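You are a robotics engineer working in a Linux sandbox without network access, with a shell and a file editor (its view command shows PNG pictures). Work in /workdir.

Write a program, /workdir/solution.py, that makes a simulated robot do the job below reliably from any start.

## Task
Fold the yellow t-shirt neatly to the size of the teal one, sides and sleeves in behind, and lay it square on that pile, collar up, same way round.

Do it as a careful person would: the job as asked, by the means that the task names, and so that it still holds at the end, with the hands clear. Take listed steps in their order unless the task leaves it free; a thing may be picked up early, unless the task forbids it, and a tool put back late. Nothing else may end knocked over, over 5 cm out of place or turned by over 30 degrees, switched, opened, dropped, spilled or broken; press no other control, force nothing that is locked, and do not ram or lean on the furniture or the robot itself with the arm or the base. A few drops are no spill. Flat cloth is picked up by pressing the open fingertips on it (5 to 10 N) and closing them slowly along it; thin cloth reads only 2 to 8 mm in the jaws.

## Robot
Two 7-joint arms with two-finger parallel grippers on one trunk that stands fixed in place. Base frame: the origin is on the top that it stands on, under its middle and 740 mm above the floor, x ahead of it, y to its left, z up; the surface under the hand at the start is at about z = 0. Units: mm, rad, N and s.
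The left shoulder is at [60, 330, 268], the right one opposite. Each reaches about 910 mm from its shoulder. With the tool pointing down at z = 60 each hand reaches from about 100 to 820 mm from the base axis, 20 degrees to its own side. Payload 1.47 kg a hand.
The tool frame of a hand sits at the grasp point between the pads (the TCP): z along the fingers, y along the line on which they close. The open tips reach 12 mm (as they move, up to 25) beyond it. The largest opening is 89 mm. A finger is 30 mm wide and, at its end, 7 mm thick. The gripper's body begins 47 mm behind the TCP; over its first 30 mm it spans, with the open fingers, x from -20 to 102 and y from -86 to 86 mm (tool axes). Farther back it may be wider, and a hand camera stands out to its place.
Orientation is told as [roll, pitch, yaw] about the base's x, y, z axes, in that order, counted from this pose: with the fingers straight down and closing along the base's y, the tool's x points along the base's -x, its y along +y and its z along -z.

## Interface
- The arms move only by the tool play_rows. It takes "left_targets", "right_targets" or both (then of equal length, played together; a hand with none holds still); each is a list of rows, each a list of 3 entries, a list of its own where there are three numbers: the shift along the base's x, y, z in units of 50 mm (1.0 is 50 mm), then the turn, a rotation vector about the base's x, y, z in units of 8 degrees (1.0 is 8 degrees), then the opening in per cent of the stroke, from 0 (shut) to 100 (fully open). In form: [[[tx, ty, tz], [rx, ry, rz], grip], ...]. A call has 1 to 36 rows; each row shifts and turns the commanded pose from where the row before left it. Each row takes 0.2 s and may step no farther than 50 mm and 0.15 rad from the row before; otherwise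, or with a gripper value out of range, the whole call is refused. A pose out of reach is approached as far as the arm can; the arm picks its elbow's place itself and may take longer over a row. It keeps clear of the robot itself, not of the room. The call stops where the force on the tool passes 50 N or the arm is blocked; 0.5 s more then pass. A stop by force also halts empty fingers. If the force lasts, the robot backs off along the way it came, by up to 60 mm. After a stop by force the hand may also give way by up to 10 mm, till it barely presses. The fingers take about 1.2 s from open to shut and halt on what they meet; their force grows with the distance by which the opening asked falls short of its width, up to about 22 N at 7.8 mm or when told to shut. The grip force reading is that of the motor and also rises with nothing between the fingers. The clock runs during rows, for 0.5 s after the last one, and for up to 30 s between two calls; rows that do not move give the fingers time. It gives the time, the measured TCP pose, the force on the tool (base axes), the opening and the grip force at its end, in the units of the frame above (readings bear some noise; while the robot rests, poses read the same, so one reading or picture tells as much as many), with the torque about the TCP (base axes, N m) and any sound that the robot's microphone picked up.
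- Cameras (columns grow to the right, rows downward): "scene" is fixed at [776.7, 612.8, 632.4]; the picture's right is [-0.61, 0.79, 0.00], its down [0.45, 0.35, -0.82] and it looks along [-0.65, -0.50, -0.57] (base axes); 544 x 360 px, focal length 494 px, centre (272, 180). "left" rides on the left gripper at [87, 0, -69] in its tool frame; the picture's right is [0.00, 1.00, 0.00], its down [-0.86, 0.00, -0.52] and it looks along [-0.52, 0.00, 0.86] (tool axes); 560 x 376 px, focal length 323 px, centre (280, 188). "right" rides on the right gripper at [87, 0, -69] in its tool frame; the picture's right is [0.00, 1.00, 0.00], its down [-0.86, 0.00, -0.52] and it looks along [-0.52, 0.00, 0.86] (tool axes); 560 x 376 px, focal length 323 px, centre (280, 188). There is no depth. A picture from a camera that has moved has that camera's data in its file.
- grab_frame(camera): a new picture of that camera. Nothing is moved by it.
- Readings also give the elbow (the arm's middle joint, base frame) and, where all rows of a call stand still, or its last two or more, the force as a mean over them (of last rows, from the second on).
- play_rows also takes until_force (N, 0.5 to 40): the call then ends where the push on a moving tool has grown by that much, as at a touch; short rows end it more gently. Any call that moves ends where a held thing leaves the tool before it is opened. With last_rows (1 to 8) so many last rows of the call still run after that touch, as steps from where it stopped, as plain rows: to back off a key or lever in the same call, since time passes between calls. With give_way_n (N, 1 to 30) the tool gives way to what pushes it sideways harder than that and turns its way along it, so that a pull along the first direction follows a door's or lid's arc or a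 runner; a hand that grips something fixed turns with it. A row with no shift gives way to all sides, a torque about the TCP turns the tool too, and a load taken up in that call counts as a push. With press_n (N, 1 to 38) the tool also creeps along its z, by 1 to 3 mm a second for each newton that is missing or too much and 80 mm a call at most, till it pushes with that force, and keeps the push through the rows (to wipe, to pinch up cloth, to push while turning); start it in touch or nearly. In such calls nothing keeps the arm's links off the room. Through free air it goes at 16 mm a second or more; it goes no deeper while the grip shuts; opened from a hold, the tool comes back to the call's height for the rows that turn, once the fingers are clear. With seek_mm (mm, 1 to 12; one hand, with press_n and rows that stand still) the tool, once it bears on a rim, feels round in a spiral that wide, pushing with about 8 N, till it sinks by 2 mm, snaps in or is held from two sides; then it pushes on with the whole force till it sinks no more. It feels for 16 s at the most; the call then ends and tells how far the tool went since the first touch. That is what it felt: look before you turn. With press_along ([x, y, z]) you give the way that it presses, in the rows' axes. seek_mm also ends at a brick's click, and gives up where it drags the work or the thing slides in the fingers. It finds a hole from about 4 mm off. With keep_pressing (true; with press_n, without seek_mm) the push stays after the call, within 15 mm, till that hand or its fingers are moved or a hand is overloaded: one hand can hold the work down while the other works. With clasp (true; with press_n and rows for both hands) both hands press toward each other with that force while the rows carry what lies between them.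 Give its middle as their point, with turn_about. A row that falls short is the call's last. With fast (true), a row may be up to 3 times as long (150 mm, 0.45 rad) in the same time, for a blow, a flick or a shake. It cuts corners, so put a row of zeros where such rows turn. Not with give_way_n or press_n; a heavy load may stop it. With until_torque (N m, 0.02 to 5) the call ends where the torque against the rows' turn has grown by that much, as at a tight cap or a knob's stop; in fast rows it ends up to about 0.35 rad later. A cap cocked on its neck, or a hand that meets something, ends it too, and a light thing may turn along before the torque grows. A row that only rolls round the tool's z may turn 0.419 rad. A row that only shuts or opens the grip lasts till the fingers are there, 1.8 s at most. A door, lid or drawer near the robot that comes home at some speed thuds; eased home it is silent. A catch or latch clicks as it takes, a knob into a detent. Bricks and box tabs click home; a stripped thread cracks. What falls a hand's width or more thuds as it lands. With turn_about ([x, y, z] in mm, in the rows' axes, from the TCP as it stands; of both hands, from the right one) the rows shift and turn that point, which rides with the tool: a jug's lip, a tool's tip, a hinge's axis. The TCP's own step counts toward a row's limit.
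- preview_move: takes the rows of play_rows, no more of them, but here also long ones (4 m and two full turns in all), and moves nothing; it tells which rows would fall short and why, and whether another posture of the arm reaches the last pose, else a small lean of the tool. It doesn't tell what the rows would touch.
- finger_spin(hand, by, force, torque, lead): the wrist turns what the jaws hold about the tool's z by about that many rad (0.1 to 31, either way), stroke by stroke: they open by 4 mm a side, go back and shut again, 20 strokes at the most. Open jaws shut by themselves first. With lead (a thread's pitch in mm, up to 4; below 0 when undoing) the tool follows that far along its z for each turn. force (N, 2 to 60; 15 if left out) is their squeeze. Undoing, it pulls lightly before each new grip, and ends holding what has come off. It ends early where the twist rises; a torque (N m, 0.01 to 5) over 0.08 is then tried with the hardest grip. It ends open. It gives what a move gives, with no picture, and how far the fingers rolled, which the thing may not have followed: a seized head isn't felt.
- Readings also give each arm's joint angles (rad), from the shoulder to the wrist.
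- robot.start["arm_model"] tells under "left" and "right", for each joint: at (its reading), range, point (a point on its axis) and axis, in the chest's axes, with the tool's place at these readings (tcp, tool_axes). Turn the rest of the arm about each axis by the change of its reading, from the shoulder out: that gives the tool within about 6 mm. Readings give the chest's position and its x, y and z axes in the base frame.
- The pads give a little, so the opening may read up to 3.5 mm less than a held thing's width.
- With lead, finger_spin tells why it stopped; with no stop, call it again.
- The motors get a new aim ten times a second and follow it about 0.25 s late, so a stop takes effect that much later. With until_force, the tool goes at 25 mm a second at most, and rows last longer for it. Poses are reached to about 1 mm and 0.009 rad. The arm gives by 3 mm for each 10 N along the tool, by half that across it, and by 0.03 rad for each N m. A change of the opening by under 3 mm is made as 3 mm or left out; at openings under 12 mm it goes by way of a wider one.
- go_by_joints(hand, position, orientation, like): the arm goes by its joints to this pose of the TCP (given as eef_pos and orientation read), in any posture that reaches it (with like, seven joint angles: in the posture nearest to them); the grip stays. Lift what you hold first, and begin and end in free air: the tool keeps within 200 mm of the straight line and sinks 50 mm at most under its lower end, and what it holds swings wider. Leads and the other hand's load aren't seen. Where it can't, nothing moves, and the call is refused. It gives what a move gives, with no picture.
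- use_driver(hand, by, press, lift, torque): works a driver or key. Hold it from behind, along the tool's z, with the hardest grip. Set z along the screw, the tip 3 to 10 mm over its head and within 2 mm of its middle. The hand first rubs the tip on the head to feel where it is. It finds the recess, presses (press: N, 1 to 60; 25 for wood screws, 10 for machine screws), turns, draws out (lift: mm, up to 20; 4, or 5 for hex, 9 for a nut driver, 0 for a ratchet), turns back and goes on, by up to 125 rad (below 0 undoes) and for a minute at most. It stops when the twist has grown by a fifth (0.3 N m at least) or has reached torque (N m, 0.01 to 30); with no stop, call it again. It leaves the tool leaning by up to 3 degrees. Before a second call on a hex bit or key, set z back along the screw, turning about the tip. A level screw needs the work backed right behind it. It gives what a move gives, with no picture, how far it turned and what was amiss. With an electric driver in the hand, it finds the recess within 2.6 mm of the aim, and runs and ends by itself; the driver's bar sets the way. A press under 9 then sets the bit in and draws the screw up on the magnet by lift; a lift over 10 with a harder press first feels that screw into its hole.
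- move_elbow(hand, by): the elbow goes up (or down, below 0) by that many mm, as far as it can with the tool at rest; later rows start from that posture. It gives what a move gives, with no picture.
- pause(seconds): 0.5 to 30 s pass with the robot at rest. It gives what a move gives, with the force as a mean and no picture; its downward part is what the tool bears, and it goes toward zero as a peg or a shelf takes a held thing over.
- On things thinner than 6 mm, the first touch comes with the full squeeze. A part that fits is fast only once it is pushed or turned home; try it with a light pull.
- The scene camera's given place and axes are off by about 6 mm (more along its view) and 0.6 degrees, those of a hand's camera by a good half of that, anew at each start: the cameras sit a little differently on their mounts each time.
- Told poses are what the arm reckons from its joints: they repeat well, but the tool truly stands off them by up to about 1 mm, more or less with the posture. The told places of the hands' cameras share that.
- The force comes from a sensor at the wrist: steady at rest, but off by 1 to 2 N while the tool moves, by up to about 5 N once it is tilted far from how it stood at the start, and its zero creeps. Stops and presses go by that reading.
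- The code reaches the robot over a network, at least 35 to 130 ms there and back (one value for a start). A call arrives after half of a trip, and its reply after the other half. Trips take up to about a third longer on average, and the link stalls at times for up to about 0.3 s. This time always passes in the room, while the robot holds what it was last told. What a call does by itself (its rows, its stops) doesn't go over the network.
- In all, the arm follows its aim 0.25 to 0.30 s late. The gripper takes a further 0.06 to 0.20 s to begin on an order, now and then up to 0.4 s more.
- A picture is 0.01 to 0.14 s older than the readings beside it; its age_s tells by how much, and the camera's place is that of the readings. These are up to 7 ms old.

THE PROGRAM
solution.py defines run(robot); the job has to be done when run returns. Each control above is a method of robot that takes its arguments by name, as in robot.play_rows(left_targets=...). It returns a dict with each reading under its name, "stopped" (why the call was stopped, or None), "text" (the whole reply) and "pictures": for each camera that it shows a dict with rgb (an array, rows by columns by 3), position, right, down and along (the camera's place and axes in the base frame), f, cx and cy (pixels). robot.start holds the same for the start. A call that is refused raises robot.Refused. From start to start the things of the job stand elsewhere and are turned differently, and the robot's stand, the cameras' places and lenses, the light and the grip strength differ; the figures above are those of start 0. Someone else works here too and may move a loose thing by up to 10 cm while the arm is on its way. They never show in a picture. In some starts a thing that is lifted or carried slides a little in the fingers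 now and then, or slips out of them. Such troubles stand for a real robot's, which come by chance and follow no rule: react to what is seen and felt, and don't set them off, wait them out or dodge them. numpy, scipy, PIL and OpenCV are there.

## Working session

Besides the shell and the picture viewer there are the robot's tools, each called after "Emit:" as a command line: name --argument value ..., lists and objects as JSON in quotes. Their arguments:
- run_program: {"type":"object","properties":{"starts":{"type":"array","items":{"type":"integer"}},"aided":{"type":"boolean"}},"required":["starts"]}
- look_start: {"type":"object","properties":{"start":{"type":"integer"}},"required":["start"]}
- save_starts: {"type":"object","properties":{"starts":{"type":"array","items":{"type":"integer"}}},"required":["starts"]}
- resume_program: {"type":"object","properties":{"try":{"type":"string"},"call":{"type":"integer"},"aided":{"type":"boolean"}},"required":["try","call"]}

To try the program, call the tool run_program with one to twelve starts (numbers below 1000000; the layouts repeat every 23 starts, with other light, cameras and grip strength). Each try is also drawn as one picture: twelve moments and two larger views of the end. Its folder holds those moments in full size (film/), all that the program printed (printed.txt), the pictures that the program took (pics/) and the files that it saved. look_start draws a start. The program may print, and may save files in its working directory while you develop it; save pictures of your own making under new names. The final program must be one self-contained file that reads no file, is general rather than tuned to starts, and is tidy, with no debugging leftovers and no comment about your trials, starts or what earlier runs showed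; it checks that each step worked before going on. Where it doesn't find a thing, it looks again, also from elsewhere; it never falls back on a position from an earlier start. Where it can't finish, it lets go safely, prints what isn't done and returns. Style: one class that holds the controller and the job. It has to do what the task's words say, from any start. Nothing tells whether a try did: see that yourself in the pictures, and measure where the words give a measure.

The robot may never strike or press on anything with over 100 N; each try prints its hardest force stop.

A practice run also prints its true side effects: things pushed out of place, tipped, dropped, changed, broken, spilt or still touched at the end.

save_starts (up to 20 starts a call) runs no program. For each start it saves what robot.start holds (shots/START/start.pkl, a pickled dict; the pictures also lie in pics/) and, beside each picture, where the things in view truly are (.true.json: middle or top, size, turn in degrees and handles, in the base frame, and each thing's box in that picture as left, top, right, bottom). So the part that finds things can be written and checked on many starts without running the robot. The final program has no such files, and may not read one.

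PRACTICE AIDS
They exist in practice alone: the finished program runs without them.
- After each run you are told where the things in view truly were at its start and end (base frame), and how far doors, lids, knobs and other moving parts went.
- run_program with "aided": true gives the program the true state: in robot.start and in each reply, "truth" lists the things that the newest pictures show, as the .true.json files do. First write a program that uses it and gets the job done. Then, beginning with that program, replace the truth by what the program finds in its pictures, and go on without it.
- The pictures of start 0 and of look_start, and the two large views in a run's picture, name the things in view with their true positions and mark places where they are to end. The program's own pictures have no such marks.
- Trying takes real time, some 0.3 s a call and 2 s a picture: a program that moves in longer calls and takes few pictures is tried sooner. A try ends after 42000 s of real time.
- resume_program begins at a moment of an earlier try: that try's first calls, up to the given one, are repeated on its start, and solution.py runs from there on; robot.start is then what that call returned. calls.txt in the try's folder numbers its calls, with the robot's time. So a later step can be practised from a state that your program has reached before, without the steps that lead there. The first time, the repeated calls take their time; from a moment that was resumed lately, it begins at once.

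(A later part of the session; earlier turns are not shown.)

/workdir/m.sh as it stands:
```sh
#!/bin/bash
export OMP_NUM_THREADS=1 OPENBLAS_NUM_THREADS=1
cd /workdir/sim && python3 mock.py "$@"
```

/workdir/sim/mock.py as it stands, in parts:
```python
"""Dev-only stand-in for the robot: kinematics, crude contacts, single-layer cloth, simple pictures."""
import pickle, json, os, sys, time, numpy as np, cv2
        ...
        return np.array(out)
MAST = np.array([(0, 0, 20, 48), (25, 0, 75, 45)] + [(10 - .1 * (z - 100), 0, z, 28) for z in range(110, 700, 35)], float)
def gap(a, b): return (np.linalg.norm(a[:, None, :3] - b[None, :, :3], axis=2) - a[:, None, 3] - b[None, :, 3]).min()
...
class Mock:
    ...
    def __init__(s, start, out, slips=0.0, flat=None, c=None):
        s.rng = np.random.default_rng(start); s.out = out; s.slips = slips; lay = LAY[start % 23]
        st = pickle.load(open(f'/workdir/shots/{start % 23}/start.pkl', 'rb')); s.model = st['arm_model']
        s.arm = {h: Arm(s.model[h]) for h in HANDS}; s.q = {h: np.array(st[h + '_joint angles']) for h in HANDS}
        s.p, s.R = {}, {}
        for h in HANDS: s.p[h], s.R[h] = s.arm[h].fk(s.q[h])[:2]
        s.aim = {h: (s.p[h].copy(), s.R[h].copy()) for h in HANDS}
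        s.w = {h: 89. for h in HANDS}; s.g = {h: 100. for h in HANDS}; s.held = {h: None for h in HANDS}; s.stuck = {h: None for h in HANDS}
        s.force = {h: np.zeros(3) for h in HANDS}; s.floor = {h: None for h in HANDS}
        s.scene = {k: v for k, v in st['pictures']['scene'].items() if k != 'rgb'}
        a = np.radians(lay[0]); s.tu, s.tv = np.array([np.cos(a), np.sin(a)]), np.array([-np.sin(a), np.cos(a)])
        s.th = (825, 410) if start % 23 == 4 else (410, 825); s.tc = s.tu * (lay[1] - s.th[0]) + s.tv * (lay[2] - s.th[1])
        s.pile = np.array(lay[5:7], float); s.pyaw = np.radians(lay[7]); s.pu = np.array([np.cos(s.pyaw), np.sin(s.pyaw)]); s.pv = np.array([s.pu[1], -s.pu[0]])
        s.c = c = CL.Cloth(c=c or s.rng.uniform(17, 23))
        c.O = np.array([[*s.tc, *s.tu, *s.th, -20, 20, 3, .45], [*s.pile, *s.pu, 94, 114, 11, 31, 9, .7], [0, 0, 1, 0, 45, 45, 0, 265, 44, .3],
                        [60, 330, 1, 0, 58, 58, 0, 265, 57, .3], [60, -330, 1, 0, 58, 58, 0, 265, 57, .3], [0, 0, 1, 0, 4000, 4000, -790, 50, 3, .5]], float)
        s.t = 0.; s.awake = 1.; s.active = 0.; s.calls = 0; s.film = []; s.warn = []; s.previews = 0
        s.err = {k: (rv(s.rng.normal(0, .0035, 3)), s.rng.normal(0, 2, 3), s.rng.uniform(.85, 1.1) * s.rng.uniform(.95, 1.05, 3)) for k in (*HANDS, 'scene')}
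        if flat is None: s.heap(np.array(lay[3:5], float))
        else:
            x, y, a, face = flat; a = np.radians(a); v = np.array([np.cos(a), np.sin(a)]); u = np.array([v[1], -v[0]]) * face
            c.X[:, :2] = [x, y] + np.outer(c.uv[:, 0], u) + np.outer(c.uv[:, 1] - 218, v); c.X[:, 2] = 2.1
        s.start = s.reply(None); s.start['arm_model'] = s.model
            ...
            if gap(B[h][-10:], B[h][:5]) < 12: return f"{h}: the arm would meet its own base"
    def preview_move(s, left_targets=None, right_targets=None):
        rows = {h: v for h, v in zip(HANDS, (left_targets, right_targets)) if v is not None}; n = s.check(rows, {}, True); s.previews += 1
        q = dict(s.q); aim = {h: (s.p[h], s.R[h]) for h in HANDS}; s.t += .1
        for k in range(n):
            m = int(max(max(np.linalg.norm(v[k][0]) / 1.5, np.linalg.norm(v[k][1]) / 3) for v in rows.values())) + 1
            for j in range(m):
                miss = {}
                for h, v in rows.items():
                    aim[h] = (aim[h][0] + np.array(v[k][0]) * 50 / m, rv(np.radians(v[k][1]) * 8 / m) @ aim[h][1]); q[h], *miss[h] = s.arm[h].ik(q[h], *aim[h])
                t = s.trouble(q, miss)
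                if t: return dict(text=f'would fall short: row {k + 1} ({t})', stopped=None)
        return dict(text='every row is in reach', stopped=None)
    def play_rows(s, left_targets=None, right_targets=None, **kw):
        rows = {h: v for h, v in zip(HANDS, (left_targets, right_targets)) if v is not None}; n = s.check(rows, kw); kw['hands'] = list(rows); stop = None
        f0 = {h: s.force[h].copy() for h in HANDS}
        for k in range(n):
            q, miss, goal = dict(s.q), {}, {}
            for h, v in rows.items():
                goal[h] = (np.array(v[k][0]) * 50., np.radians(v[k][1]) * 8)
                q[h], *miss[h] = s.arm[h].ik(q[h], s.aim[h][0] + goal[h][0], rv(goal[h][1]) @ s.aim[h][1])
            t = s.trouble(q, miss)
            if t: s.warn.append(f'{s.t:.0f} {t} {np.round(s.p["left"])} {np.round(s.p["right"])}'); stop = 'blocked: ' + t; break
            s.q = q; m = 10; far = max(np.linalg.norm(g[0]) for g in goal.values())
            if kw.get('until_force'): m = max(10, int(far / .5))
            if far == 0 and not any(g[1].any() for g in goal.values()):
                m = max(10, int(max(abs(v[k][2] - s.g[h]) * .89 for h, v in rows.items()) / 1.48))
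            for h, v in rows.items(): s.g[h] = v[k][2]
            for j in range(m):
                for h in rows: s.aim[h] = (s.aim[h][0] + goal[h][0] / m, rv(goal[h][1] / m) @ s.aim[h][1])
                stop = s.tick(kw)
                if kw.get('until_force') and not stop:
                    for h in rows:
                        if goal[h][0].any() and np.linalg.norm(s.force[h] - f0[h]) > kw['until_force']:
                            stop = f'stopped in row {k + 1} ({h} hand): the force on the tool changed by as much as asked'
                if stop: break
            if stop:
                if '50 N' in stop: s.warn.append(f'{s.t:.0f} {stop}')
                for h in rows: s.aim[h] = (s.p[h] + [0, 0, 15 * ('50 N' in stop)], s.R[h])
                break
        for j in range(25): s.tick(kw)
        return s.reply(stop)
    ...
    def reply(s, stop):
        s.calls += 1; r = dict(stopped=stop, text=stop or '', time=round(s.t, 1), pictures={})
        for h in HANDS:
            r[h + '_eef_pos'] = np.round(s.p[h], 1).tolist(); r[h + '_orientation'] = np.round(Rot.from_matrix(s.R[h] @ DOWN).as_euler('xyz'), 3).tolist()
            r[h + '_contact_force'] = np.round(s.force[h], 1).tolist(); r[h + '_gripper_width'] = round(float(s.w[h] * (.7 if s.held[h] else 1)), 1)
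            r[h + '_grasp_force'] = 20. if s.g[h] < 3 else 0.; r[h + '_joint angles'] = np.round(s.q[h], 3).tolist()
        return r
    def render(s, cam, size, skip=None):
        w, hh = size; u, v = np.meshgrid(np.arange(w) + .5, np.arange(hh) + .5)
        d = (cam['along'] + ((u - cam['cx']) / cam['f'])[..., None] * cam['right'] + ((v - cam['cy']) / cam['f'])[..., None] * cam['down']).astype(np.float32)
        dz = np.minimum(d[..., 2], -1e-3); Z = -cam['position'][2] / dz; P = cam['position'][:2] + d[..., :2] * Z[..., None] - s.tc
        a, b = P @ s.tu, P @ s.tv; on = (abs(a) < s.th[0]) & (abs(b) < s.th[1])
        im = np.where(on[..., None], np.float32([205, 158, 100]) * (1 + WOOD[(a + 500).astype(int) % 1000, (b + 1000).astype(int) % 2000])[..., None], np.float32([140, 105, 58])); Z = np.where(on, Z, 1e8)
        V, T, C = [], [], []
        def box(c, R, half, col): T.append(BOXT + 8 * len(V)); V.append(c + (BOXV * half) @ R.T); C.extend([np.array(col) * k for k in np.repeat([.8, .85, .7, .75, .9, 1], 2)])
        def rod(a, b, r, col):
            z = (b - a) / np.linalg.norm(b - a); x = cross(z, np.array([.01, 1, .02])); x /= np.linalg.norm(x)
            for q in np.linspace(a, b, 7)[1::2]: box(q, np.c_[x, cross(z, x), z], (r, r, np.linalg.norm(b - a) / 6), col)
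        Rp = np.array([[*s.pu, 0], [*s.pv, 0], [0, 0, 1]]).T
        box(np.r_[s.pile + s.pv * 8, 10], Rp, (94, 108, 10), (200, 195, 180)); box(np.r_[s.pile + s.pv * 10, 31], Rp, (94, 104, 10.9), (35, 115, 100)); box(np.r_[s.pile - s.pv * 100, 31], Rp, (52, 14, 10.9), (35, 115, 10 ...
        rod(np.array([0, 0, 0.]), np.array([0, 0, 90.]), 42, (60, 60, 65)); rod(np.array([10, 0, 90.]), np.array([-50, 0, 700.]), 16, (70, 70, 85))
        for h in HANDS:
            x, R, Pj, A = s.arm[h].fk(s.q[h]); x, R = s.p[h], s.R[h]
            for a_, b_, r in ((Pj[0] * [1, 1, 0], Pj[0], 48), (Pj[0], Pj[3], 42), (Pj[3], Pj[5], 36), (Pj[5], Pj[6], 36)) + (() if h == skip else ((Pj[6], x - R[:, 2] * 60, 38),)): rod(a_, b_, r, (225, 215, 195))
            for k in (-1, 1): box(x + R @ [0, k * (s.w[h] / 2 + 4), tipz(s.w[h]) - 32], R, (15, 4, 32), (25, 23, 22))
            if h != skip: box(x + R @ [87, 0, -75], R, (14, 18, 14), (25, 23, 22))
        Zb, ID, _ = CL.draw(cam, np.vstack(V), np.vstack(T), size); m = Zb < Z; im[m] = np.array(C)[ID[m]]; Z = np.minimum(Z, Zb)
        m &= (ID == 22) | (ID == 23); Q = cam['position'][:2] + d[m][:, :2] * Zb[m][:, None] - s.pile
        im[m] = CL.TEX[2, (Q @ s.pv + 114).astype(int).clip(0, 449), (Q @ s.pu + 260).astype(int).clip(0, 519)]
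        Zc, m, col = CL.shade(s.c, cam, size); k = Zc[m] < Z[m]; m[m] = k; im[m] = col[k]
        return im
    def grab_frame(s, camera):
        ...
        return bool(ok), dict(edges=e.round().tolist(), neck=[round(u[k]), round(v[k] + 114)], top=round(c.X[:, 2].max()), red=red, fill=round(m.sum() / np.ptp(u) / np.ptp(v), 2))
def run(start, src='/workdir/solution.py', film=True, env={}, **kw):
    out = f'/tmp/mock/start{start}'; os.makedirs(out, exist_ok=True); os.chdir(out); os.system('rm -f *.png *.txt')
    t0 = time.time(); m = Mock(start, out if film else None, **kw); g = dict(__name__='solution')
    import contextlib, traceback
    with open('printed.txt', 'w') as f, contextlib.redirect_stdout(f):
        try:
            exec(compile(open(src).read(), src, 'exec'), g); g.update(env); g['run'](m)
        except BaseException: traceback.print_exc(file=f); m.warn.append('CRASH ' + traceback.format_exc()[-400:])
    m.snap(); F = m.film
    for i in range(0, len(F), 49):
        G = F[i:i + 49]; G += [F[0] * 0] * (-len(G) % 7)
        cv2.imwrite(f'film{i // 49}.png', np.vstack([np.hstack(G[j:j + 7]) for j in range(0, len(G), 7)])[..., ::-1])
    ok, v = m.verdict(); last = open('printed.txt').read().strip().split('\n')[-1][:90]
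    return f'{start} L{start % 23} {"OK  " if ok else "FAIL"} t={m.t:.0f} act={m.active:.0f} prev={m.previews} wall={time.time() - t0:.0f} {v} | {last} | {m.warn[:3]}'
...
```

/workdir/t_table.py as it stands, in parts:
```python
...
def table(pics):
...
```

```bash
cd /workdir; cat > main.py <<'E'
"""Spread the yellow t-shirt, fold it to the size of the teal one and lay it on that pile.

Places and directions on the table are complex numbers, x + iy in mm.  Places on the shirt are
u + iv: u across from its middle, v down from its collar.  A Frame maps the one to the other.
"""
import itertools
from collections import namedtuple

import cv2
import numpy as np
from scipy.spatial import cKDTree
from scipy.spatial.transform import Rotation

HANDS = ("left", "right")
OTHER = {"left": "right", "right": "left"}
SIDE = {"left": 1, "right": -1}
DOWN = np.diag([-1.0, 1.0, -1.0])
STROKE = 89.0
TIP = 24.0
FINGER = 7.0
HOVER = 75.0
PILE_TOP = 42.0

CELL = 2.0
CORNER = -200 - 900j
GRID = CORNER + CELL * (np.arange(640)[:, None] + 1j * np.arange(1000))

COLLAR, SHOULDER, SLEEVE, CUFF, ARMPIT, HEM = 49 + 0j, 140 + 44j, 248 + 112j, 204 + 196j, 160 + 186j, 158 + 437j
HALF = np.array([10j, COLLAR, 55 + 12j, SHOULDER, SLEEVE, CUFF, ARMPIT, HEM])
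PATTERN = np.r_[HALF, -HALF[:0:-1].conj()]

Pose = namedtuple("Pose", "at height yaw lean gap", defaults=(None, None, None, None, None))
Grasp = namedtuple("Grasp", "edge out depth gap")
View = namedtuple("View", "seen cloth ink teal rim")


class Hitch(Exception):
    """A step did not work out."""


class Frame(namedtuple("Frame", "origin turn")):
    def world(self, w):
        return self.origin + self.turn * w

    def local(self, z):
        return (z - self.origin) / self.turn


def unit(z):
    return z / np.maximum(np.abs(z), 1e-9)


def along(z, direction):
    return (z * np.conj(direction)).real


def across(z, direction):
    return (z * np.conj(direction)).imag


def flank(w, side):
    return side * np.real(w) + 1j * np.imag(w)


def xy(z):
    return np.stack([np.real(z), np.imag(z)], -1)


def nearest(angle, to, period=2 * np.pi):
    return to + (angle - to + period / 2) % period - period / 2


def short(margin, wanted=0.0):
    return np.maximum(wanted - margin, 0.0)


def off_segment(z, a, b):
    return np.abs(a + (b - a) * np.clip(((z - a) / (b - a + 1e-9)).real, 0, 1) - z)


def trace(polygon, step):
    """Evenly spaced points round a closed polygon."""
    loop = np.r_[polygon, polygon[:1]]
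    length = np.r_[0, np.cumsum(np.abs(np.diff(loop)))]
    return np.interp(np.arange(0, length[-1] - step / 2, step), length, loop)


def cells(z):
    k = (np.asarray(z) - CORNER) / CELL
    return (np.rint(k.real).astype(int).clip(0, GRID.shape[0] - 1),
            np.rint(k.imag).astype(int).clip(0, GRID.shape[1] - 1))


def paint(polygon):
    rows, columns = cells(polygon)
    return cv2.fillPoly(np.zeros(GRID.shape, np.uint8), [np.c_[columns, rows].astype(np.int32)], 1) > 0


def morph(mask, operation, size):
    disc = cv2.getStructuringElement(cv2.MORPH_ELLIPSE, (int(size / CELL) | 1,) * 2)
    return cv2.morphologyEx(mask.astype(np.uint8), operation, disc) > 0


def outline(mask):
    """The anticlockwise rim of the largest patch in a map, or None."""
    contours = cv2.findContours(mask.astype(np.uint8), cv2.RETR_EXTERNAL, cv2.CHAIN_APPROX_NONE)[0]
    contour = max(contours, key=cv2.contourArea, default=None)
    if contour is None or cv2.contourArea(contour) * CELL ** 2 < 900:
        return None
    rim = GRID[contour[:, 0, 1], contour[:, 0, 0]]
    rim = (np.roll(rim, 1) + rim + np.roll(rim, -1)) / 3
    return trace(rim if across(np.roll(rim, -1), rim).sum() > 0 else rim[::-1], 4.0)


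def corners(rim, reach=7, least=0.6):
    """Place, outward direction and sharpness of the convex corners of a rim."""
    ahead, behind = unit(np.roll(rim, -reach) - rim), unit(rim - np.roll(rim, reach))
    bend = np.angle(ahead * behind.conj())
    peak = np.max([np.roll(bend, k) for k in range(-reach, reach + 1)], axis=0)
    return [(rim[k], unit(behind[k] - ahead[k]), bend[k]) for k in np.nonzero((bend == peak) & (bend > least))[0]]


def register(rim, shape, frame, limits=(30, 20, 14, 10, 8, 8)):
    """Move a frame so that the polygon lies on the rim; gives the frame and the rim points that agree."""
    points = trace(shape, 4.0)
    tangents, tree = unit(np.roll(points, -1) - np.roll(points, 1)), cKDTree(xy(points))
    heading = unit(np.roll(rim, -3) - np.roll(rim, 3))
    for limit in limits:
        w = frame.local(rim)
        distance, k = tree.query(xy(w))
        agree = (distance < limit) & (along(heading / frame.turn, tangents[k]) > 0.9)
        if agree.sum() < 10:
            break
        w, k = w[agree], k[agree]
        middle, normal = w.mean(), 1j * tangents[k]
        system = np.c_[normal.real, normal.imag, along(1j * (w - middle), normal) / 100]
        step = np.linalg.solve(system.T @ system + np.eye(3), system.T @ along(w - points[k], normal))
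        twist = np.exp(1j * step[2] / 100)
        frame = Frame(frame.world(middle * (1 - twist) + step[0] + 1j * step[1]), frame.turn * twist)
    return frame, agree


class ShirtFolder:
    PRESS = 7.0
    SIDE_GRASP = (20.0, 34.0)
    HEM_GRASP = (24.0, 40.0)
    PACKET_GRASP = (28.0, 48.0)
    CORNER_GRASP = (34.0, 50.0)
    TOGETHER = True
    WIPE = 1.0
    ROLL = 0.0

    def __init__(self, robot):
        self.robot = robot
        self.state = robot.start
        self.base = {h: complex(*robot.start["arm_model"][h]["point"][0][:2]) for h in HANDS}
        self.gap = {h: STROKE for h in HANDS}
        self.holding = set()
        self.edges = []
        self.pile = None
        self.size = None
        self.view = None

    # ------------------------------------------------------------------ moving

    def bearing(self, hand, at):
        return np.angle(at - self.base[hand])

    def tool(self, hand):
        """Measured place and rotation of the tool frame."""
        turn = Rotation.from_euler("xyz", self.state[hand + "_orientation"]).as_matrix() @ DOWN
        return np.array(self.state[hand + "_eef_pos"], float), turn

    def pose(self, hand):
        """Measured pose: the fingertips' place, the side the camera is on and the way the fingers lean."""
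        place, turn = self.tool(hand)
        tip = place + TIP * turn[:, 2]
        at = complex(*tip[:2])
        lean = unit(complex(*turn[:2, 2])) * np.arccos(np.clip(-turn[2, 2], -1, 1))
        upright = Rotation.from_rotvec([-lean.imag, lean.real, 0]).apply(turn[:, 0])
        wound = self.bearing(hand, at) - SIDE[hand] * self.state[hand + "_joint angles"][6]
        return Pose(at, tip[2], nearest(np.arctan2(upright[1], upright[0]), wound), lean, self.gap[hand])

    @staticmethod
    def tool_at(pose):
        turn = Rotation.from_rotvec([pose.lean.imag, -pose.lean.real, 0]) * Rotation.from_euler("z", pose.yaw + np.pi)
        turn = turn.as_matrix() @ DOWN
        return np.r_[xy(pose.at), pose.height] - TIP * turn[:, 2], turn

    def stretch_lean(self, hand, at, height):
        """The least outward lean of the fingers with which the arm reaches a place."""
        lean = np.radians(np.arange(0, 71))
        out = abs(at - self.base[hand]) - 271 * np.sin(lean) - 76 * np.cos(lean)
        up = height - 268 + 271 * np.cos(lean) - 76 * np.sin(lean)
        return lean[np.argmin(np.maximum(np.hypot(out, up), 615))] * unit(at - self.base[hand])

    def complete(self, hand, path):
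        """Fill what the poses of a path leave open from the pose before; the lean comes from the reach."""
        poses = [self.pose(hand)]
        for pose in path:
            lean = pose.lean
            pose = Pose(*(old if new is None else new for new, old in zip(pose, poses[-1])))
            if lean is None:
                pose = pose._replace(lean=self.stretch_lean(hand, pose.at, pose.height))
            poses.append(pose)
        return poses

    def rows(self, paths, step, turn, dwell=0):
        """Rows for play_rows that take the hands along paths of equally many poses."""
        poses = {h: self.complete(h, path) for h, path in paths.items()}
        rows = {h: [] for h in paths}
        last = {h: self.tool(h) for h in paths}
        for k in range(len(next(iter(paths.values())))):
            legs = {h: (poses[h][k], poses[h][k + 1]) for h in paths}
            count = int(max(max(np.hypot(abs(b.at - a.at), b.height - a.height) / step,
                                (abs(b.yaw - a.yaw) + abs(b.lean - a.lean)) / turn) for a, b in legs.values())) + 1
            for (h, (a, b)), share in itertools.product(legs.items(), np.arange(1, count + 1) / count):
                place, rotation = self.tool_at(Pose(*(p + (q - p) * share for p, q in zip(a, b))))
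                spin = Rotation.from_matrix(rotation @ last[h][1].T).as_rotvec(degrees=True)
                rows[h].append([((place - last[h][0]) / 50).tolist(), (spin / 8).tolist(), float(b.gap / STROKE * 100)])
                last[h] = place, rotation
        return {h: r + [[[0, 0, 0], [0, 0, 0], r[-1][2]]] * dwell for h, r in rows.items()}

    def play(self, rows, **options):
        for k in range(0, len(next(iter(rows.values()))), 36):
            part = {h: r[k:k + 36] for h, r in rows.items()}
            self.state = self.robot.play_rows(**{h + "_targets": r for h, r in part.items()}, **options)
            self.gap.update({h: r[-1][2] * STROKE / 100 for h, r in part.items()})
            if self.state["stopped"]:
                if "until_force" in options:
                    return
                raise Hitch(self.state["stopped"])

    def move(self, paths, step=45.0, dwell=0, **options):
        """Follow the paths; checks that the hands arrived and still hold what they held."""
        goals = {h: self.complete(h, path)[-1] for h, path in paths.items()}
        self.play(self.rows(paths, step, 0.135, dwell), **options)
        for hand in self.holding:
            if self.gap[hand] == 0 and self.state[hand + "_gripper_width"] < 0.7:
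                raise Hitch(f"the cloth slipped from the {hand} hand")
        for hand, goal in goals.items():
            if not options and abs(self.pose(hand).at - goal.at) > 30:
                raise Hitch(f"the {hand} hand fell short")

    def feasible(self, paths):
        rows = self.rows(paths, 400.0, 1.0)
        try:
            reply = self.robot.preview_move(**{h + "_targets": r[:36] for h, r in rows.items()})
        except self.robot.Refused:
            return True
        return "fall short" not in reply["text"]

    def flight(self, hand, goal):
        """Poses that swing a hand round its own base, well above the table, to a goal."""
        now, base = self.pose(hand), self.base[hand]
        goal = self.complete(hand, [goal])[-1]
        path = [Pose(height=max(now.height, HOVER + 25), lean=now.lean)]
        for share in (1 / 3, 2 / 3):
            radius = np.interp(share, (0, 1), (abs(now.at - base), abs(goal.at - base)))
            angle = np.interp(share, (0, 1), (self.bearing(hand, now.at), self.bearing(hand, goal.at)))
            at = base + max(radius, 250) * np.exp(1j * angle)
            at = max(at.real, min(170, 340 - 1.2 * abs(at.imag))) + 1j * at.imag
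            height = max(np.interp(share, (0, 1), (now.height, goal.height)), HOVER + 45)
            lean = now.lean + (goal.lean - now.lean) * share
            lean = max(lean, self.stretch_lean(hand, at, height), key=abs)
            path.append(Pose(at, height, now.yaw + (goal.yaw - now.yaw) * share, lean, goal.gap))
        return path + [goal]

    def rest(self, hand):
        angle = SIDE[hand] * np.radians(50)
        return Pose(self.base[hand] + 310 * np.exp(1j * angle), 300.0, angle, 0j, STROKE)

    def approach(self, goals, then=None):
        """Flight paths to the goals if they, and the paths to follow, can be run; an idle hand makes way."""
        paths = {h: self.flight(h, goal) + (then[h] if then else []) for h, goal in goals.items()}
        idle = [h for h in HANDS if h not in goals and h not in self.holding]
        for hand in idle:
            paths[hand] = self.flight(hand, self.rest(hand)) + [Pose()] * (len(paths[OTHER[hand]]) - 4)
        return {h: path[:4] for h, path in paths.items()} if self.feasible(paths) else None

    def fly(self, goals):
        paths = self.approach(goals)
        if paths is None and not self.holding:
            self.park()
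            paths = self.approach(goals)
        if paths is None:
            raise Hitch("no clear way for the arms")
        self.move(paths)

    def park(self):
        for hands in (HANDS, HANDS[:1], HANDS[1:], HANDS[:1]):
            paths = {h: self.flight(h, self.rest(h)) for h in hands}
            if self.feasible(paths):
                self.move(paths)
                if hands == HANDS:
                    return

    # ------------------------------------------------------------------ seeing

    def picture(self, hand, level=0.0):
        """Maps of one camera's colours on the plane at a height, and of where they are valid."""
        shot = self.robot.grab_frame(camera=hand)["pictures"][hand]
        rgb = np.asarray(shot["rgb"], np.float32)
        rays = np.dstack([GRID.real, GRID.imag, np.full(GRID.shape, level)]) - shot["position"]
        depth = np.maximum(rays @ shot["along"], 1.0)
        columns = (shot["cx"] - 0.5 + shot["f"] * (rays @ shot["right"]) / depth).astype(np.float32)
        rows = (shot["cy"] - 0.5 + shot["f"] * (rays @ shot["down"]) / depth).astype(np.float32)
        free = np.ones(rgb.shape[:2], np.float32)
        if self.gap[hand] < STROKE - 5:
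            free[212:] = 0
        finger = np.array([[0, 376], [30, 340], [100, 232], [160, 232], [182, 310], [155, 376]])
        cv2.fillPoly(free, [finger, finger * [-1, 1] + [rgb.shape[1], 0]], 0)
        return cv2.remap(rgb, columns, rows, cv2.INTER_LINEAR) + 4, cv2.remap(free, columns, rows, cv2.INTER_LINEAR) > 0.99

    def interpret(self, pictures):
        """Sort the colours of pictures into yellow cloth, its print and the teal shirt."""
        votes, count = np.zeros((3,) + GRID.shape), 0
        for rgb, valid in pictures:
            red, green, blue = np.log(cv2.GaussianBlur(rgb, (0, 0), 0.7)).transpose(2, 0, 1)
            warmth, yellowness = red - green, green - blue - 0.7 * (red - green)
            wood = valid & (warmth > 0.05) & (yellowness < 0.55)
            level = np.clip(np.median(yellowness[wood]), 0.15, 0.4) if wood.any() else 0.28
            lit = np.maximum(red, green) > np.log(45)
            yellow = (yellowness > level + 0.33) & (warmth > 0.03) & (red > np.log(28))
            ink = lit & (((warmth > 0.62) & (yellowness < 0.3)) | (green - blue < 0.24))
            votes += np.stack([yellow, ink, (warmth < -0.3) & (green > np.log(30))]) * valid
            count = count + valid
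        yellow, ink, teal = votes > 0.49 * np.maximum(count, 1)
        yellow = morph(yellow & (self.on_table(GRID) > -12), cv2.MORPH_OPEN, 6)
        ink &= morph(yellow, cv2.MORPH_CLOSE, 64)
        rim = outline(morph(yellow | ink, cv2.MORPH_CLOSE, 10))
        cloth = np.zeros(GRID.shape, bool) if rim is None else paint(rim)
        return View(count > 0, cloth, ink & cloth, teal & ~cloth, rim)

    def lookout(self, hand, at, height=480.0, back=150.0):
        """A pose whose camera looks down on a place from a little nearer the robot."""
        base, out = self.base[hand], unit(at - self.base[hand])
        radius = np.clip(abs(at - base) - back, 260, 640)
        lean = np.radians(25) + np.arctan2(abs(at - base) - back - radius, height + 120)
        spot = base + radius * out
        spot = max(spot.real, min(200, 400 - 1.2 * abs(spot.imag))) + 1j * spot.imag
        lean = max(lean, abs(self.stretch_lean(hand, spot, height)))
        return Pose(spot, height, self.bearing(hand, at), lean * unit(at - spot if abs(at - spot) > 99 else out), STROKE)

    def nearer_hand(self, at):
        return min(HANDS, key=lambda h: abs(abs(at - self.base[h]) - 400))

    def look(self, at, level=3.0, height=500.0):
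        """Map the shirt round a place, from further poses for as long as part of it is out of sight."""
        hand, pictures = self.nearer_hand(at), []
        for attempt in range(4):
            self.fly({hand: self.lookout(hand, at, height, 110 - 150 * (attempt > 0))})
            pictures.append(self.picture(hand, level))
            view = self.view = self.interpret(pictures)
            if view.rim is None:
                break
            hidden = morph(view.cloth, cv2.MORPH_DILATE, 16) & ~view.seen
            if not hidden.any():
                break
            at = GRID[hidden].mean() + 70j * unit(at - self.base[hand]) * (attempt - 1) * (attempt > 0)
        return view

    def survey(self):
        """Look over the whole table for its edges, the pile and the shirt."""
        pictures, views = [], []
        for spot, lean in ((340 + 200j, 31), (310 + 560j, 35), (570 + 200j, 40)):
            spots = {"left": spot, "right": spot.conjugate()}
            self.fly({h: Pose(at, 480.0, self.bearing(h, at), np.radians(lean) * unit(at - self.base[h]), STROKE)
                      for h, at in spots.items()})
            pictures += [self.picture(h) for h in HANDS]
        self.edges = []
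        self.find_edges(pictures, [self.interpret([p]) for p in pictures])
        view = self.interpret(pictures)
        teal = outline(view.teal & (self.on_table(GRID) > 0))
        if teal is None or view.rim is None:
            raise Hitch("the shirt or the pile is not to be seen")
        self.find_pile(teal.mean())
        return view.rim.mean()

    def find_edges(self, pictures, views):
        """The table's edges are the long straight lines where the brightness falls away from the robot."""
        places, falls = [], []
        for (rgb, valid), view in zip(pictures, views):
            light = cv2.GaussianBlur(cv2.medianBlur(np.log(rgb[::2, ::2, 0]), 5), (0, 0), 1)
            fall = -(np.gradient(light, axis=0) + 1j * np.gradient(light, axis=1))
            bare = morph(valid, cv2.MORPH_ERODE, 36) & ~morph(view.cloth | view.teal, cv2.MORPH_DILATE, 70)
            keep = bare[::2, ::2] & (np.abs(fall) > 0.02)
            places.append(GRID[::2, ::2][keep])
            falls.append(unit(fall[keep]) * np.minimum(np.abs(fall[keep]) / 0.05, 1))
        places, falls = np.concatenate(places), np.concatenate(falls)

        def strongest(normal):
            distance, vote = along(places, normal), along(falls, normal)
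            keep = (np.abs(vote) > 0.96 * np.abs(falls)) & (distance > 250) & (self.on_table(places) > -20)
            votes = np.convolve(np.bincount((distance[keep] / 4).astype(int), vote[keep], 400), np.ones(3), "same")
            return votes.max(), normal, 4.0 * votes.argmax() + 2

        _, normal, distance = max((strongest(np.exp(1j * a)) for a in np.radians(np.arange(-120, 121))), key=lambda e: e[0])
        self.edges.append((normal, distance))
        for side in (1j, -1j, -1):
            votes, side_normal, side_distance = strongest(normal * side)
            if votes > 150:
                self.edges.append((side_normal, side_distance))

    def find_pile(self, at):
        """Measure the top shirt of the pile; its frame has its middle at 0 and its collar towards -v."""
        hand = self.nearer_hand(at)
        for back in (90, 160, 20):
            self.fly({hand: self.lookout(hand, at, 330.0, back)})
            rgb, valid = self.picture(hand, PILE_TOP - 4)
            view = self.interpret([(rgb, valid)])
            rim = outline(morph(view.teal & (self.on_table(GRID) > -20), cv2.MORPH_CLOSE, 12))
            if rim is None:
                continue
            hull = cv2.convexHull(xy(rim).astype(np.float32))
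            top, at = paint(hull[:, 0] @ [1, 1j]), rim.mean()
            if (morph(top, cv2.MORPH_DILATE, 12) & ~valid).any():
                continue
            middle, size, angle = cv2.minAreaRect(hull)
            middle, turn = complex(*middle), np.exp(1j * np.radians(angle))
            printed = GRID[morph(top, cv2.MORPH_ERODE, 24) & ~view.teal & ~view.cloth]
            if min(size) < 150 or not len(printed):
                continue
            quarter = max(range(4), key=lambda k: ((printed.mean() - middle) / (turn * 1j ** k)).imag)
            self.pile = Frame(middle, turn * 1j ** quarter)
            self.size = complex(*(size[::-1] if quarter % 2 else size))
            return
        raise Hitch("the pile is not where it was")

    def recognise(self, view, ends):
        """Fit the shirt's pattern to the part of it that was laid down behind the ends let go last."""
        if ends:
            line = unit(ends[1] - ends[0])
            line *= np.sign(across(GRID[view.cloth].mean() - ends[0], line))
        inner = GRID[paint(500 + PATTERN)][::37] - 500
        rim = view.rim[self.on_table(view.rim) > 6]
        best = (-np.inf, None, None)
        for (place, out, _), (corner, bisector, _) in itertools.product(corners(view.rim), corners(trace(PATTERN, 4.0), least=1.1)):
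            frame, agree = register(rim, PATTERN, Frame(place - out / bisector * corner, out / bisector))
            spots = frame.world(inner)
            due = self.on_table(spots) > 6
            if ends:
                due &= across(spots - ends[0], line) > 50
                agree = agree & (across(rim - ends[0], line) > 25)
            score = 4.0 * agree.sum() - 4.0 * (due & ~view.cloth[cells(spots)]).sum()
            if score > best[0]:
                best = (score, frame, agree)
        return best

    # ------------------------------------------------------------------ room and reach

    def on_table(self, z):
        return np.min([distance - along(z, normal) for normal, distance in self.edges] or [np.abs(z) * 0 + 999], axis=0)

    def clear(self, z):
        """Distance from the robot's own feet and from the pile."""
        w = self.pile.local(z)
        pile = np.maximum(np.abs(w.real) - self.size.real / 2, np.abs(w.imag) - self.size.imag / 2) - 8
        return np.min([pile, np.abs(z - 10) - 55] + [np.abs(z - base) - 65 for base in self.base.values()], axis=0)

    def reach(self, hand, z, far=740.0):
        radius = np.abs(z - self.base[hand])
        return np.min([radius - 205, far - radius, np.abs(z) - 130, np.abs(z - self.base[OTHER[hand]]) - 230,
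                       np.real(z) - np.minimum(110, 180 - 1.2 * SIDE[hand] * np.imag(z))], axis=0)

    def pinchable(self, hand, z):
        return np.min([self.reach(hand, z), self.on_table(z) - 22, self.clear(z) - 18], axis=0)

    def apart(self, left, right):
        """By how much the arms clear each other with their hands at these places."""
        a, b = self.base["left"], self.base["right"]
        gap = np.minimum(off_segment(left, b, right), off_segment(right, a, left))
        crossed = (across(b - a, left - a) * across(right - a, left - a) < 0) & \
                  (across(a - b, right - b) * across(left - b, right - b) < 0)
        return np.where(crossed, -gap, gap) - 125

    def by_both(self, left, right):
        return np.min([self.pinchable("left", left), self.pinchable("right", right), self.apart(left, right)], axis=0)

    def by_either(self, *places):
        return np.max([np.min([self.pinchable(h, z) for z in places], axis=0) for h in HANDS], axis=0)

    def by_pair(self, *stages):
        """Margin of the better way to give two hands the pairs of places, one pair after the other."""
        return np.maximum(np.min([self.by_both(a, b) for a, b in stages], axis=0),
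                          np.min([self.by_both(b, a) for a, b in stages], axis=0))

    @staticmethod
    def placements():
        x, y, angle = np.meshgrid(np.arange(60, 720, 15), np.arange(-450, 451, 15), np.radians(np.arange(0, 360, 10)))
        return Frame((x + 1j * y).ravel(), np.exp(1j * angle.ravel()))

    # ------------------------------------------------------------------ handling cloth

    def yaws(self, hand, path, closings):
        """Yaw sequences that make the jaws close along the given lines, the least wound-up first."""
        bearings = np.array([self.bearing(hand, pose.at) for pose in path])
        chain = [np.angle(1j * closings[0])]
        for closing in closings[1:]:
            chain.append(nearest(np.angle(1j * closing), chain[-1], np.pi))
        options = [np.array(chain) + k * np.pi for k in range(-2, 3)]
        options.sort(key=lambda yaw: np.abs(yaw - bearings).max())
        return [yaw for k, yaw in enumerate(options) if k == 0 or np.abs(yaw - bearings).max() < 2.95]

    @staticmethod
    def jaw(grasp):
        """Where the fingers meet when they have pinched up the cloth."""
        return grasp.edge - grasp.out * (grasp.depth - FINGER)

    def take(self, grasps, carry, closings, level=0.0, thickness=8.0):
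        """Pinch the cloth, provided the carry that is to follow can be run; gives that carry, ready to run."""
        starts = {h: g.edge + g.out * (g.gap / 2 + FINGER / 2 - g.depth) for h, g in grasps.items()}
        paths = {h: [Pose(starts[h], level, gap=grasps[h].gap)] + carry[h] for h in grasps}
        for choice in itertools.product(*(self.yaws(h, paths[h], [grasps[h].out] + closings[h]) for h in grasps)):
            turned = {h: [p._replace(yaw=y) for p, y in zip(paths[h], yaws)] for h, yaws in zip(grasps, choice)}
            flight = self.approach({h: path[0]._replace(height=level + HOVER) for h, path in turned.items()}, turned)
            if flight:
                break
        else:
            return None
        self.move(flight)
        errors = {h: self.sight(h, grasps[h].edge, level + thickness / 2) for h in grasps}
        self.move({h: [Pose(starts[h] + errors[h], level + 35), Pose(height=level + thickness + 3)] for h in grasps})
        self.pinch(grasps)
        return {h: path[1:] for h, path in turned.items()}, errors

    def sight(self, hand, spot, level):
        """From close by, how far the edge of the cloth lies from where the map has it."""
        close = self.interpret([self.picture(hand, level)])
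        row, column = cells(spot)
        maps = [np.pad((2 * view.cloth - 1.0) * view.seen, size)[row:row + 2 * size + 1, column:column + 2 * size + 1]
                for view, size in ((close, 38), (self.view, 25))]
        match = cv2.matchTemplate(*(m.astype(np.float32) for m in maps), cv2.TM_CCORR)
        area = cv2.matchTemplate(*(np.abs(m).astype(np.float32) for m in maps), cv2.TM_CCORR)
        shifts = CELL * (np.arange(-13, 14)[:, None] + 1j * np.arange(-13, 14))
        match = match / np.maximum(area, 500) - 0.002 * np.abs(shifts)
        if match.max() < 0.55:
            raise Hitch("the shirt is not where it was")
        return shifts.flat[match.argmax()]

    def pinch(self, grasps):
        """Press the open tips on the table and sweep the outer finger up to the inner one."""
        still = {h: [[[0, 0, 0], [0, 0, 0], float(g.gap / STROKE * 100)]] * 2 for h, g in grasps.items()}
        for _ in range(4):
            self.play(still, press_n=self.PRESS)
            if min(self.state[h + "_contact_force"][2] for h in grasps) > self.PRESS / 2:
                break
        rows = {}
        for hand, grasp in grasps.items():
            shift = [*(xy(-grasp.out * (grasp.gap / 2 - FINGER / 2)) / 5 / 50).tolist(), 0]
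            rows[hand] = [[shift, [0, 0, 0], float(gap / STROKE * 100)] for gap in np.linspace(grasp.gap, 0, 6)[1:]]
            rows[hand] += [[[0, 0, 0], [0, 0, 0], 0]] * 2
        self.play(rows, press_n=self.PRESS)
        self.holding |= set(grasps)
        if min(self.state[h + "_gripper_width"] for h in grasps) < 0.7:
            raise Hitch("the fingers caught no cloth")

    def release(self, tabs):
        """Open the jaws and stroke each pinched-up tab flat, the way and length given."""
        self.holding -= set(tabs)
        poses = {h: self.pose(h) for h in tabs}
        self.move({h: [Pose(lean=p.lean, gap=30.0)] for h, p in poses.items()}, dwell=1)
        self.move({h: [Pose(p.at + self.WIPE * tabs[h], p.height + 3, lean=p.lean), Pose(height=p.height + HOVER, lean=p.lean)]
                   for h, p in poses.items()}, step=30.0)

    def let_go(self):
        """Set down whatever is held, where it can lie, and raise the hands."""
        hands, self.holding = self.holding, set()
        for hand in hands:
            now = self.pose(hand)
            if now.height > 120 and self.state[hand + "_gripper_width"] > 0.7:
                spots = self.placements().origin[::36]
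                margin = np.min([self.on_table(spots), self.clear(spots), self.reach(hand, spots) + 120], axis=0)
                path = {hand: [Pose(spots[margin.argmax()], max(now.height, 450)), Pose(height=110.0)]}
                self.move({OTHER[hand]: [Pose(gap=STROKE)]}, dwell=2)
                self.move({OTHER[hand]: self.flight(OTHER[hand], self.rest(OTHER[hand]))})
                if self.feasible(path):
                    self.move(path)
                break
        self.move({h: [Pose(lean=self.pose(h).lean, gap=60.0)] for h in HANDS}, dwell=2)
        self.park()

    # ------------------------------------------------------------------ spreading

    def tips(self, view):
        """Grasps at the tips of the cloth, those that stand out most first."""
        middle = GRID[view.cloth].mean()
        found = sorted(corners(view.rim, least=0.4), key=lambda c: -abs(c[0] - middle) - 30 * c[2])
        return [Grasp(place, unit(out + unit(place - middle)), *self.CORNER_GRASP) for place, out, _ in found]

    def tail_lane(self, hand):
        """Where a hand should start and end to lay down the tail of what it holds for the other hand."""
        lanes = self.placements()
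        end, start = lanes.origin + 190 * lanes.turn, lanes.origin - 150 * lanes.turn
        cost = short(self.reach(hand, end), 30) + short(self.reach(hand, start, 720), 30)
        for tail in (start, lanes.origin + 30 * lanes.turn):
            cost += short(self.pinchable(OTHER[hand], tail), 70) + short(self.on_table(tail), 130) + short(self.clear(tail), 110)
            cost += 2 * short(self.apart(*(end, tail)[::SIDE[hand]]), 60)
        cost += 0.5 * short(self.clear(end), 40) + 0.5 * short(self.on_table(end), 40)
        cost += 0.05 * np.abs(lanes.origin - 400) + 20 * np.abs(lanes.turn - 1j * SIDE[hand])
        return start[cost.argmin()], end[cost.argmin()]

    def hang_and_take_tail(self, hand, height):
        """Let the shirt hang from one hand, lay its lowest part out and pinch that with the other hand."""
        other = OTHER[hand]
        start, end = self.tail_lane(hand)
        now = self.pose(hand)
        twist = np.clip(now.yaw - self.bearing(hand, now.at), -1.2, 1.2)
        path = [Pose(height=220.0), Pose(start, 560.0, self.bearing(hand, start) + twist), Pose(height=530.0),
                Pose(end, height, self.bearing(hand, end) + twist)]
        self.move({hand: path, other: self.flight(other, self.rest(other))})
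        for back in (170, 260):
            self.fly({other: self.lookout(other, start + 0.2 * (end - start), 260.0, back)})
            view = self.view = self.interpret([self.picture(other, 5.0)])
            if view.rim is None:
                continue
            tail = view.rim[np.argmax(np.abs(view.rim - end) - 999 * (along(view.rim - end, start - end) < 0))]
            if view.seen[cells(tail + 12 * np.exp(1j * np.arange(6)))].all():
                out = unit(tail - GRID[view.cloth & (np.abs(GRID - tail) < 45)].mean())
                if self.on_table(tail) > 10 and self.take({other: Grasp(tail, out, *self.CORNER_GRASP)}, {other: []}, {other: []}, thickness=12):
                    return
        raise Hitch("the lowest tip of the shirt cannot be taken")

    def open_out(self, view, first=None):
        """From any heap: take the lowest tip of the hanging shirt, twice over, and lay it out between both."""
        grasps = ([first] if first else []) + self.tips(view)
        options = [(g, h) for g in grasps for h in sorted(HANDS, key=lambda h: -self.pinchable(h, g.edge))]
        options.sort(key=lambda o: short(self.pinchable(o[1], o[0].edge + 8 * o[0].out)) // 15)
        for grasp, hand in options[:8]:
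            if self.take({hand: grasp}, {hand: []}, {hand: []}, thickness=22):
                break
        else:
            raise Hitch("no tip of the shirt is in reach")
        if grasp is not first:
            self.hang_and_take_tail(hand, 190.0)
            self.holding.remove(hand)
            self.move({hand: [Pose(gap=70.0)]}, dwell=2)
            hand = OTHER[hand]
        self.hang_and_take_tail(hand, 260.0)
        lay = self.plan_lay(460.0, 310.0, lambda f: self.triangle_cost(f), 1, 0)
        return self.lay_out(lay, 460.0, 310.0, taut=True)

    def triangle_cost(self, lay):
        """How badly a shirt laid out by a hem corner and a sleeve would lie for the next grasp."""
        cost = 0
        for side in (1, -1):
            tip, end = lay.world(side * 110 - 285j), lay.world(-side * 235)
            cost += short(self.by_pair((tip, end)), 25) + short(self.on_table(tip), 45) + 0.5 * short(self.clear(lay.world(side * 190 - 150j)), 10)
        return cost

    def hem_cost(self, lay):
        """How badly a shirt laid out by its sleeves would lie for taking its hem."""
        a, b = lay.world(160 - 325j), lay.world(-160 - 325j)
        return 2 * short(self.by_pair((a, b)), 30) + sum(0.5 * short(self.clear(lay.world(w)), 10) for w in (-160j, 160 - 160j, -160 - 160j, -325j))

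    def folding_cost(self, shirt):
        """How badly a flat shirt would lie for folding."""
        rim = [shirt.world(w) for w in trace(PATTERN, 60.0)]
        cost = sum(0.5 * short(self.clear(z), 8) + 0.12 * short(self.on_table(z), 8) for z in rim)
        for side in (1, -1):
            moves = [[shirt.world(flank(w, side)) for w in pair] for pair in ((SLEEVE - 10, SLEEVE - 290), (HEM - 25j, HEM - 25j - 115))]
            cost += sum(short(self.by_either(*move), 15) for move in moves)
            cost += 0.1 * np.minimum(short(self.by_pair(*zip(*moves))), 100)
        cost += short(self.by_pair(*[[shirt.world(u + 1j * v) for u in (72, -72)] for v in (HEM.imag, 50)]), 15)
        return cost + short(self.by_either(shirt.world(235j)), 15)

    def plan_lay(self, span, length, cost_of, *sides):
        """The best place and way to lay what hangs between the hands.

        The lay's frame has the held ends at -span/2 and span/2 and the cloth at negative v; the left
        hand is at side * span/2.  Gives the cost, the frame and that side.
        """
        best = (np.inf, None, None)
        everywhere = self.placements()
        for side in {s or -1 for s in sides}:
            left, right = (everywhere.world(s * span / 2) for s in (side, -side))
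            keep = np.nonzero(self.by_both(left, right) > -45)[0]
            lay, left, right = Frame(everywhere.origin[keep], everywhere.turn[keep]), left[keep], right[keep]
            run_up = -1j * lay.turn * (length + 20)
            cost = 3 * short(self.by_both(left, right), 10) + cost_of(lay) + 0.02 * np.abs(lay.world(-0.5j * length) - 400)
            cost += 2 * (short(self.reach("left", left + run_up, 810)) + short(self.reach("right", right + run_up, 810)))
            cost += 2 * short(self.apart(left + run_up, right + run_up), 20)
            if len(keep) and cost.min() < best[0]:
                best = (cost.min(), Frame(lay.origin[cost.argmin()], lay.turn[cost.argmin()]), side)
        return best

    def lay_paths(self, plan, span, length, now):
        """Paths that lift the cloth from where the hands are, and that then draw it out on the table."""
        _, lay, side = plan
        way, line = 1j * lay.turn, side * lay.turn
        for run_up in np.arange(length + 90, length - 40, -10):
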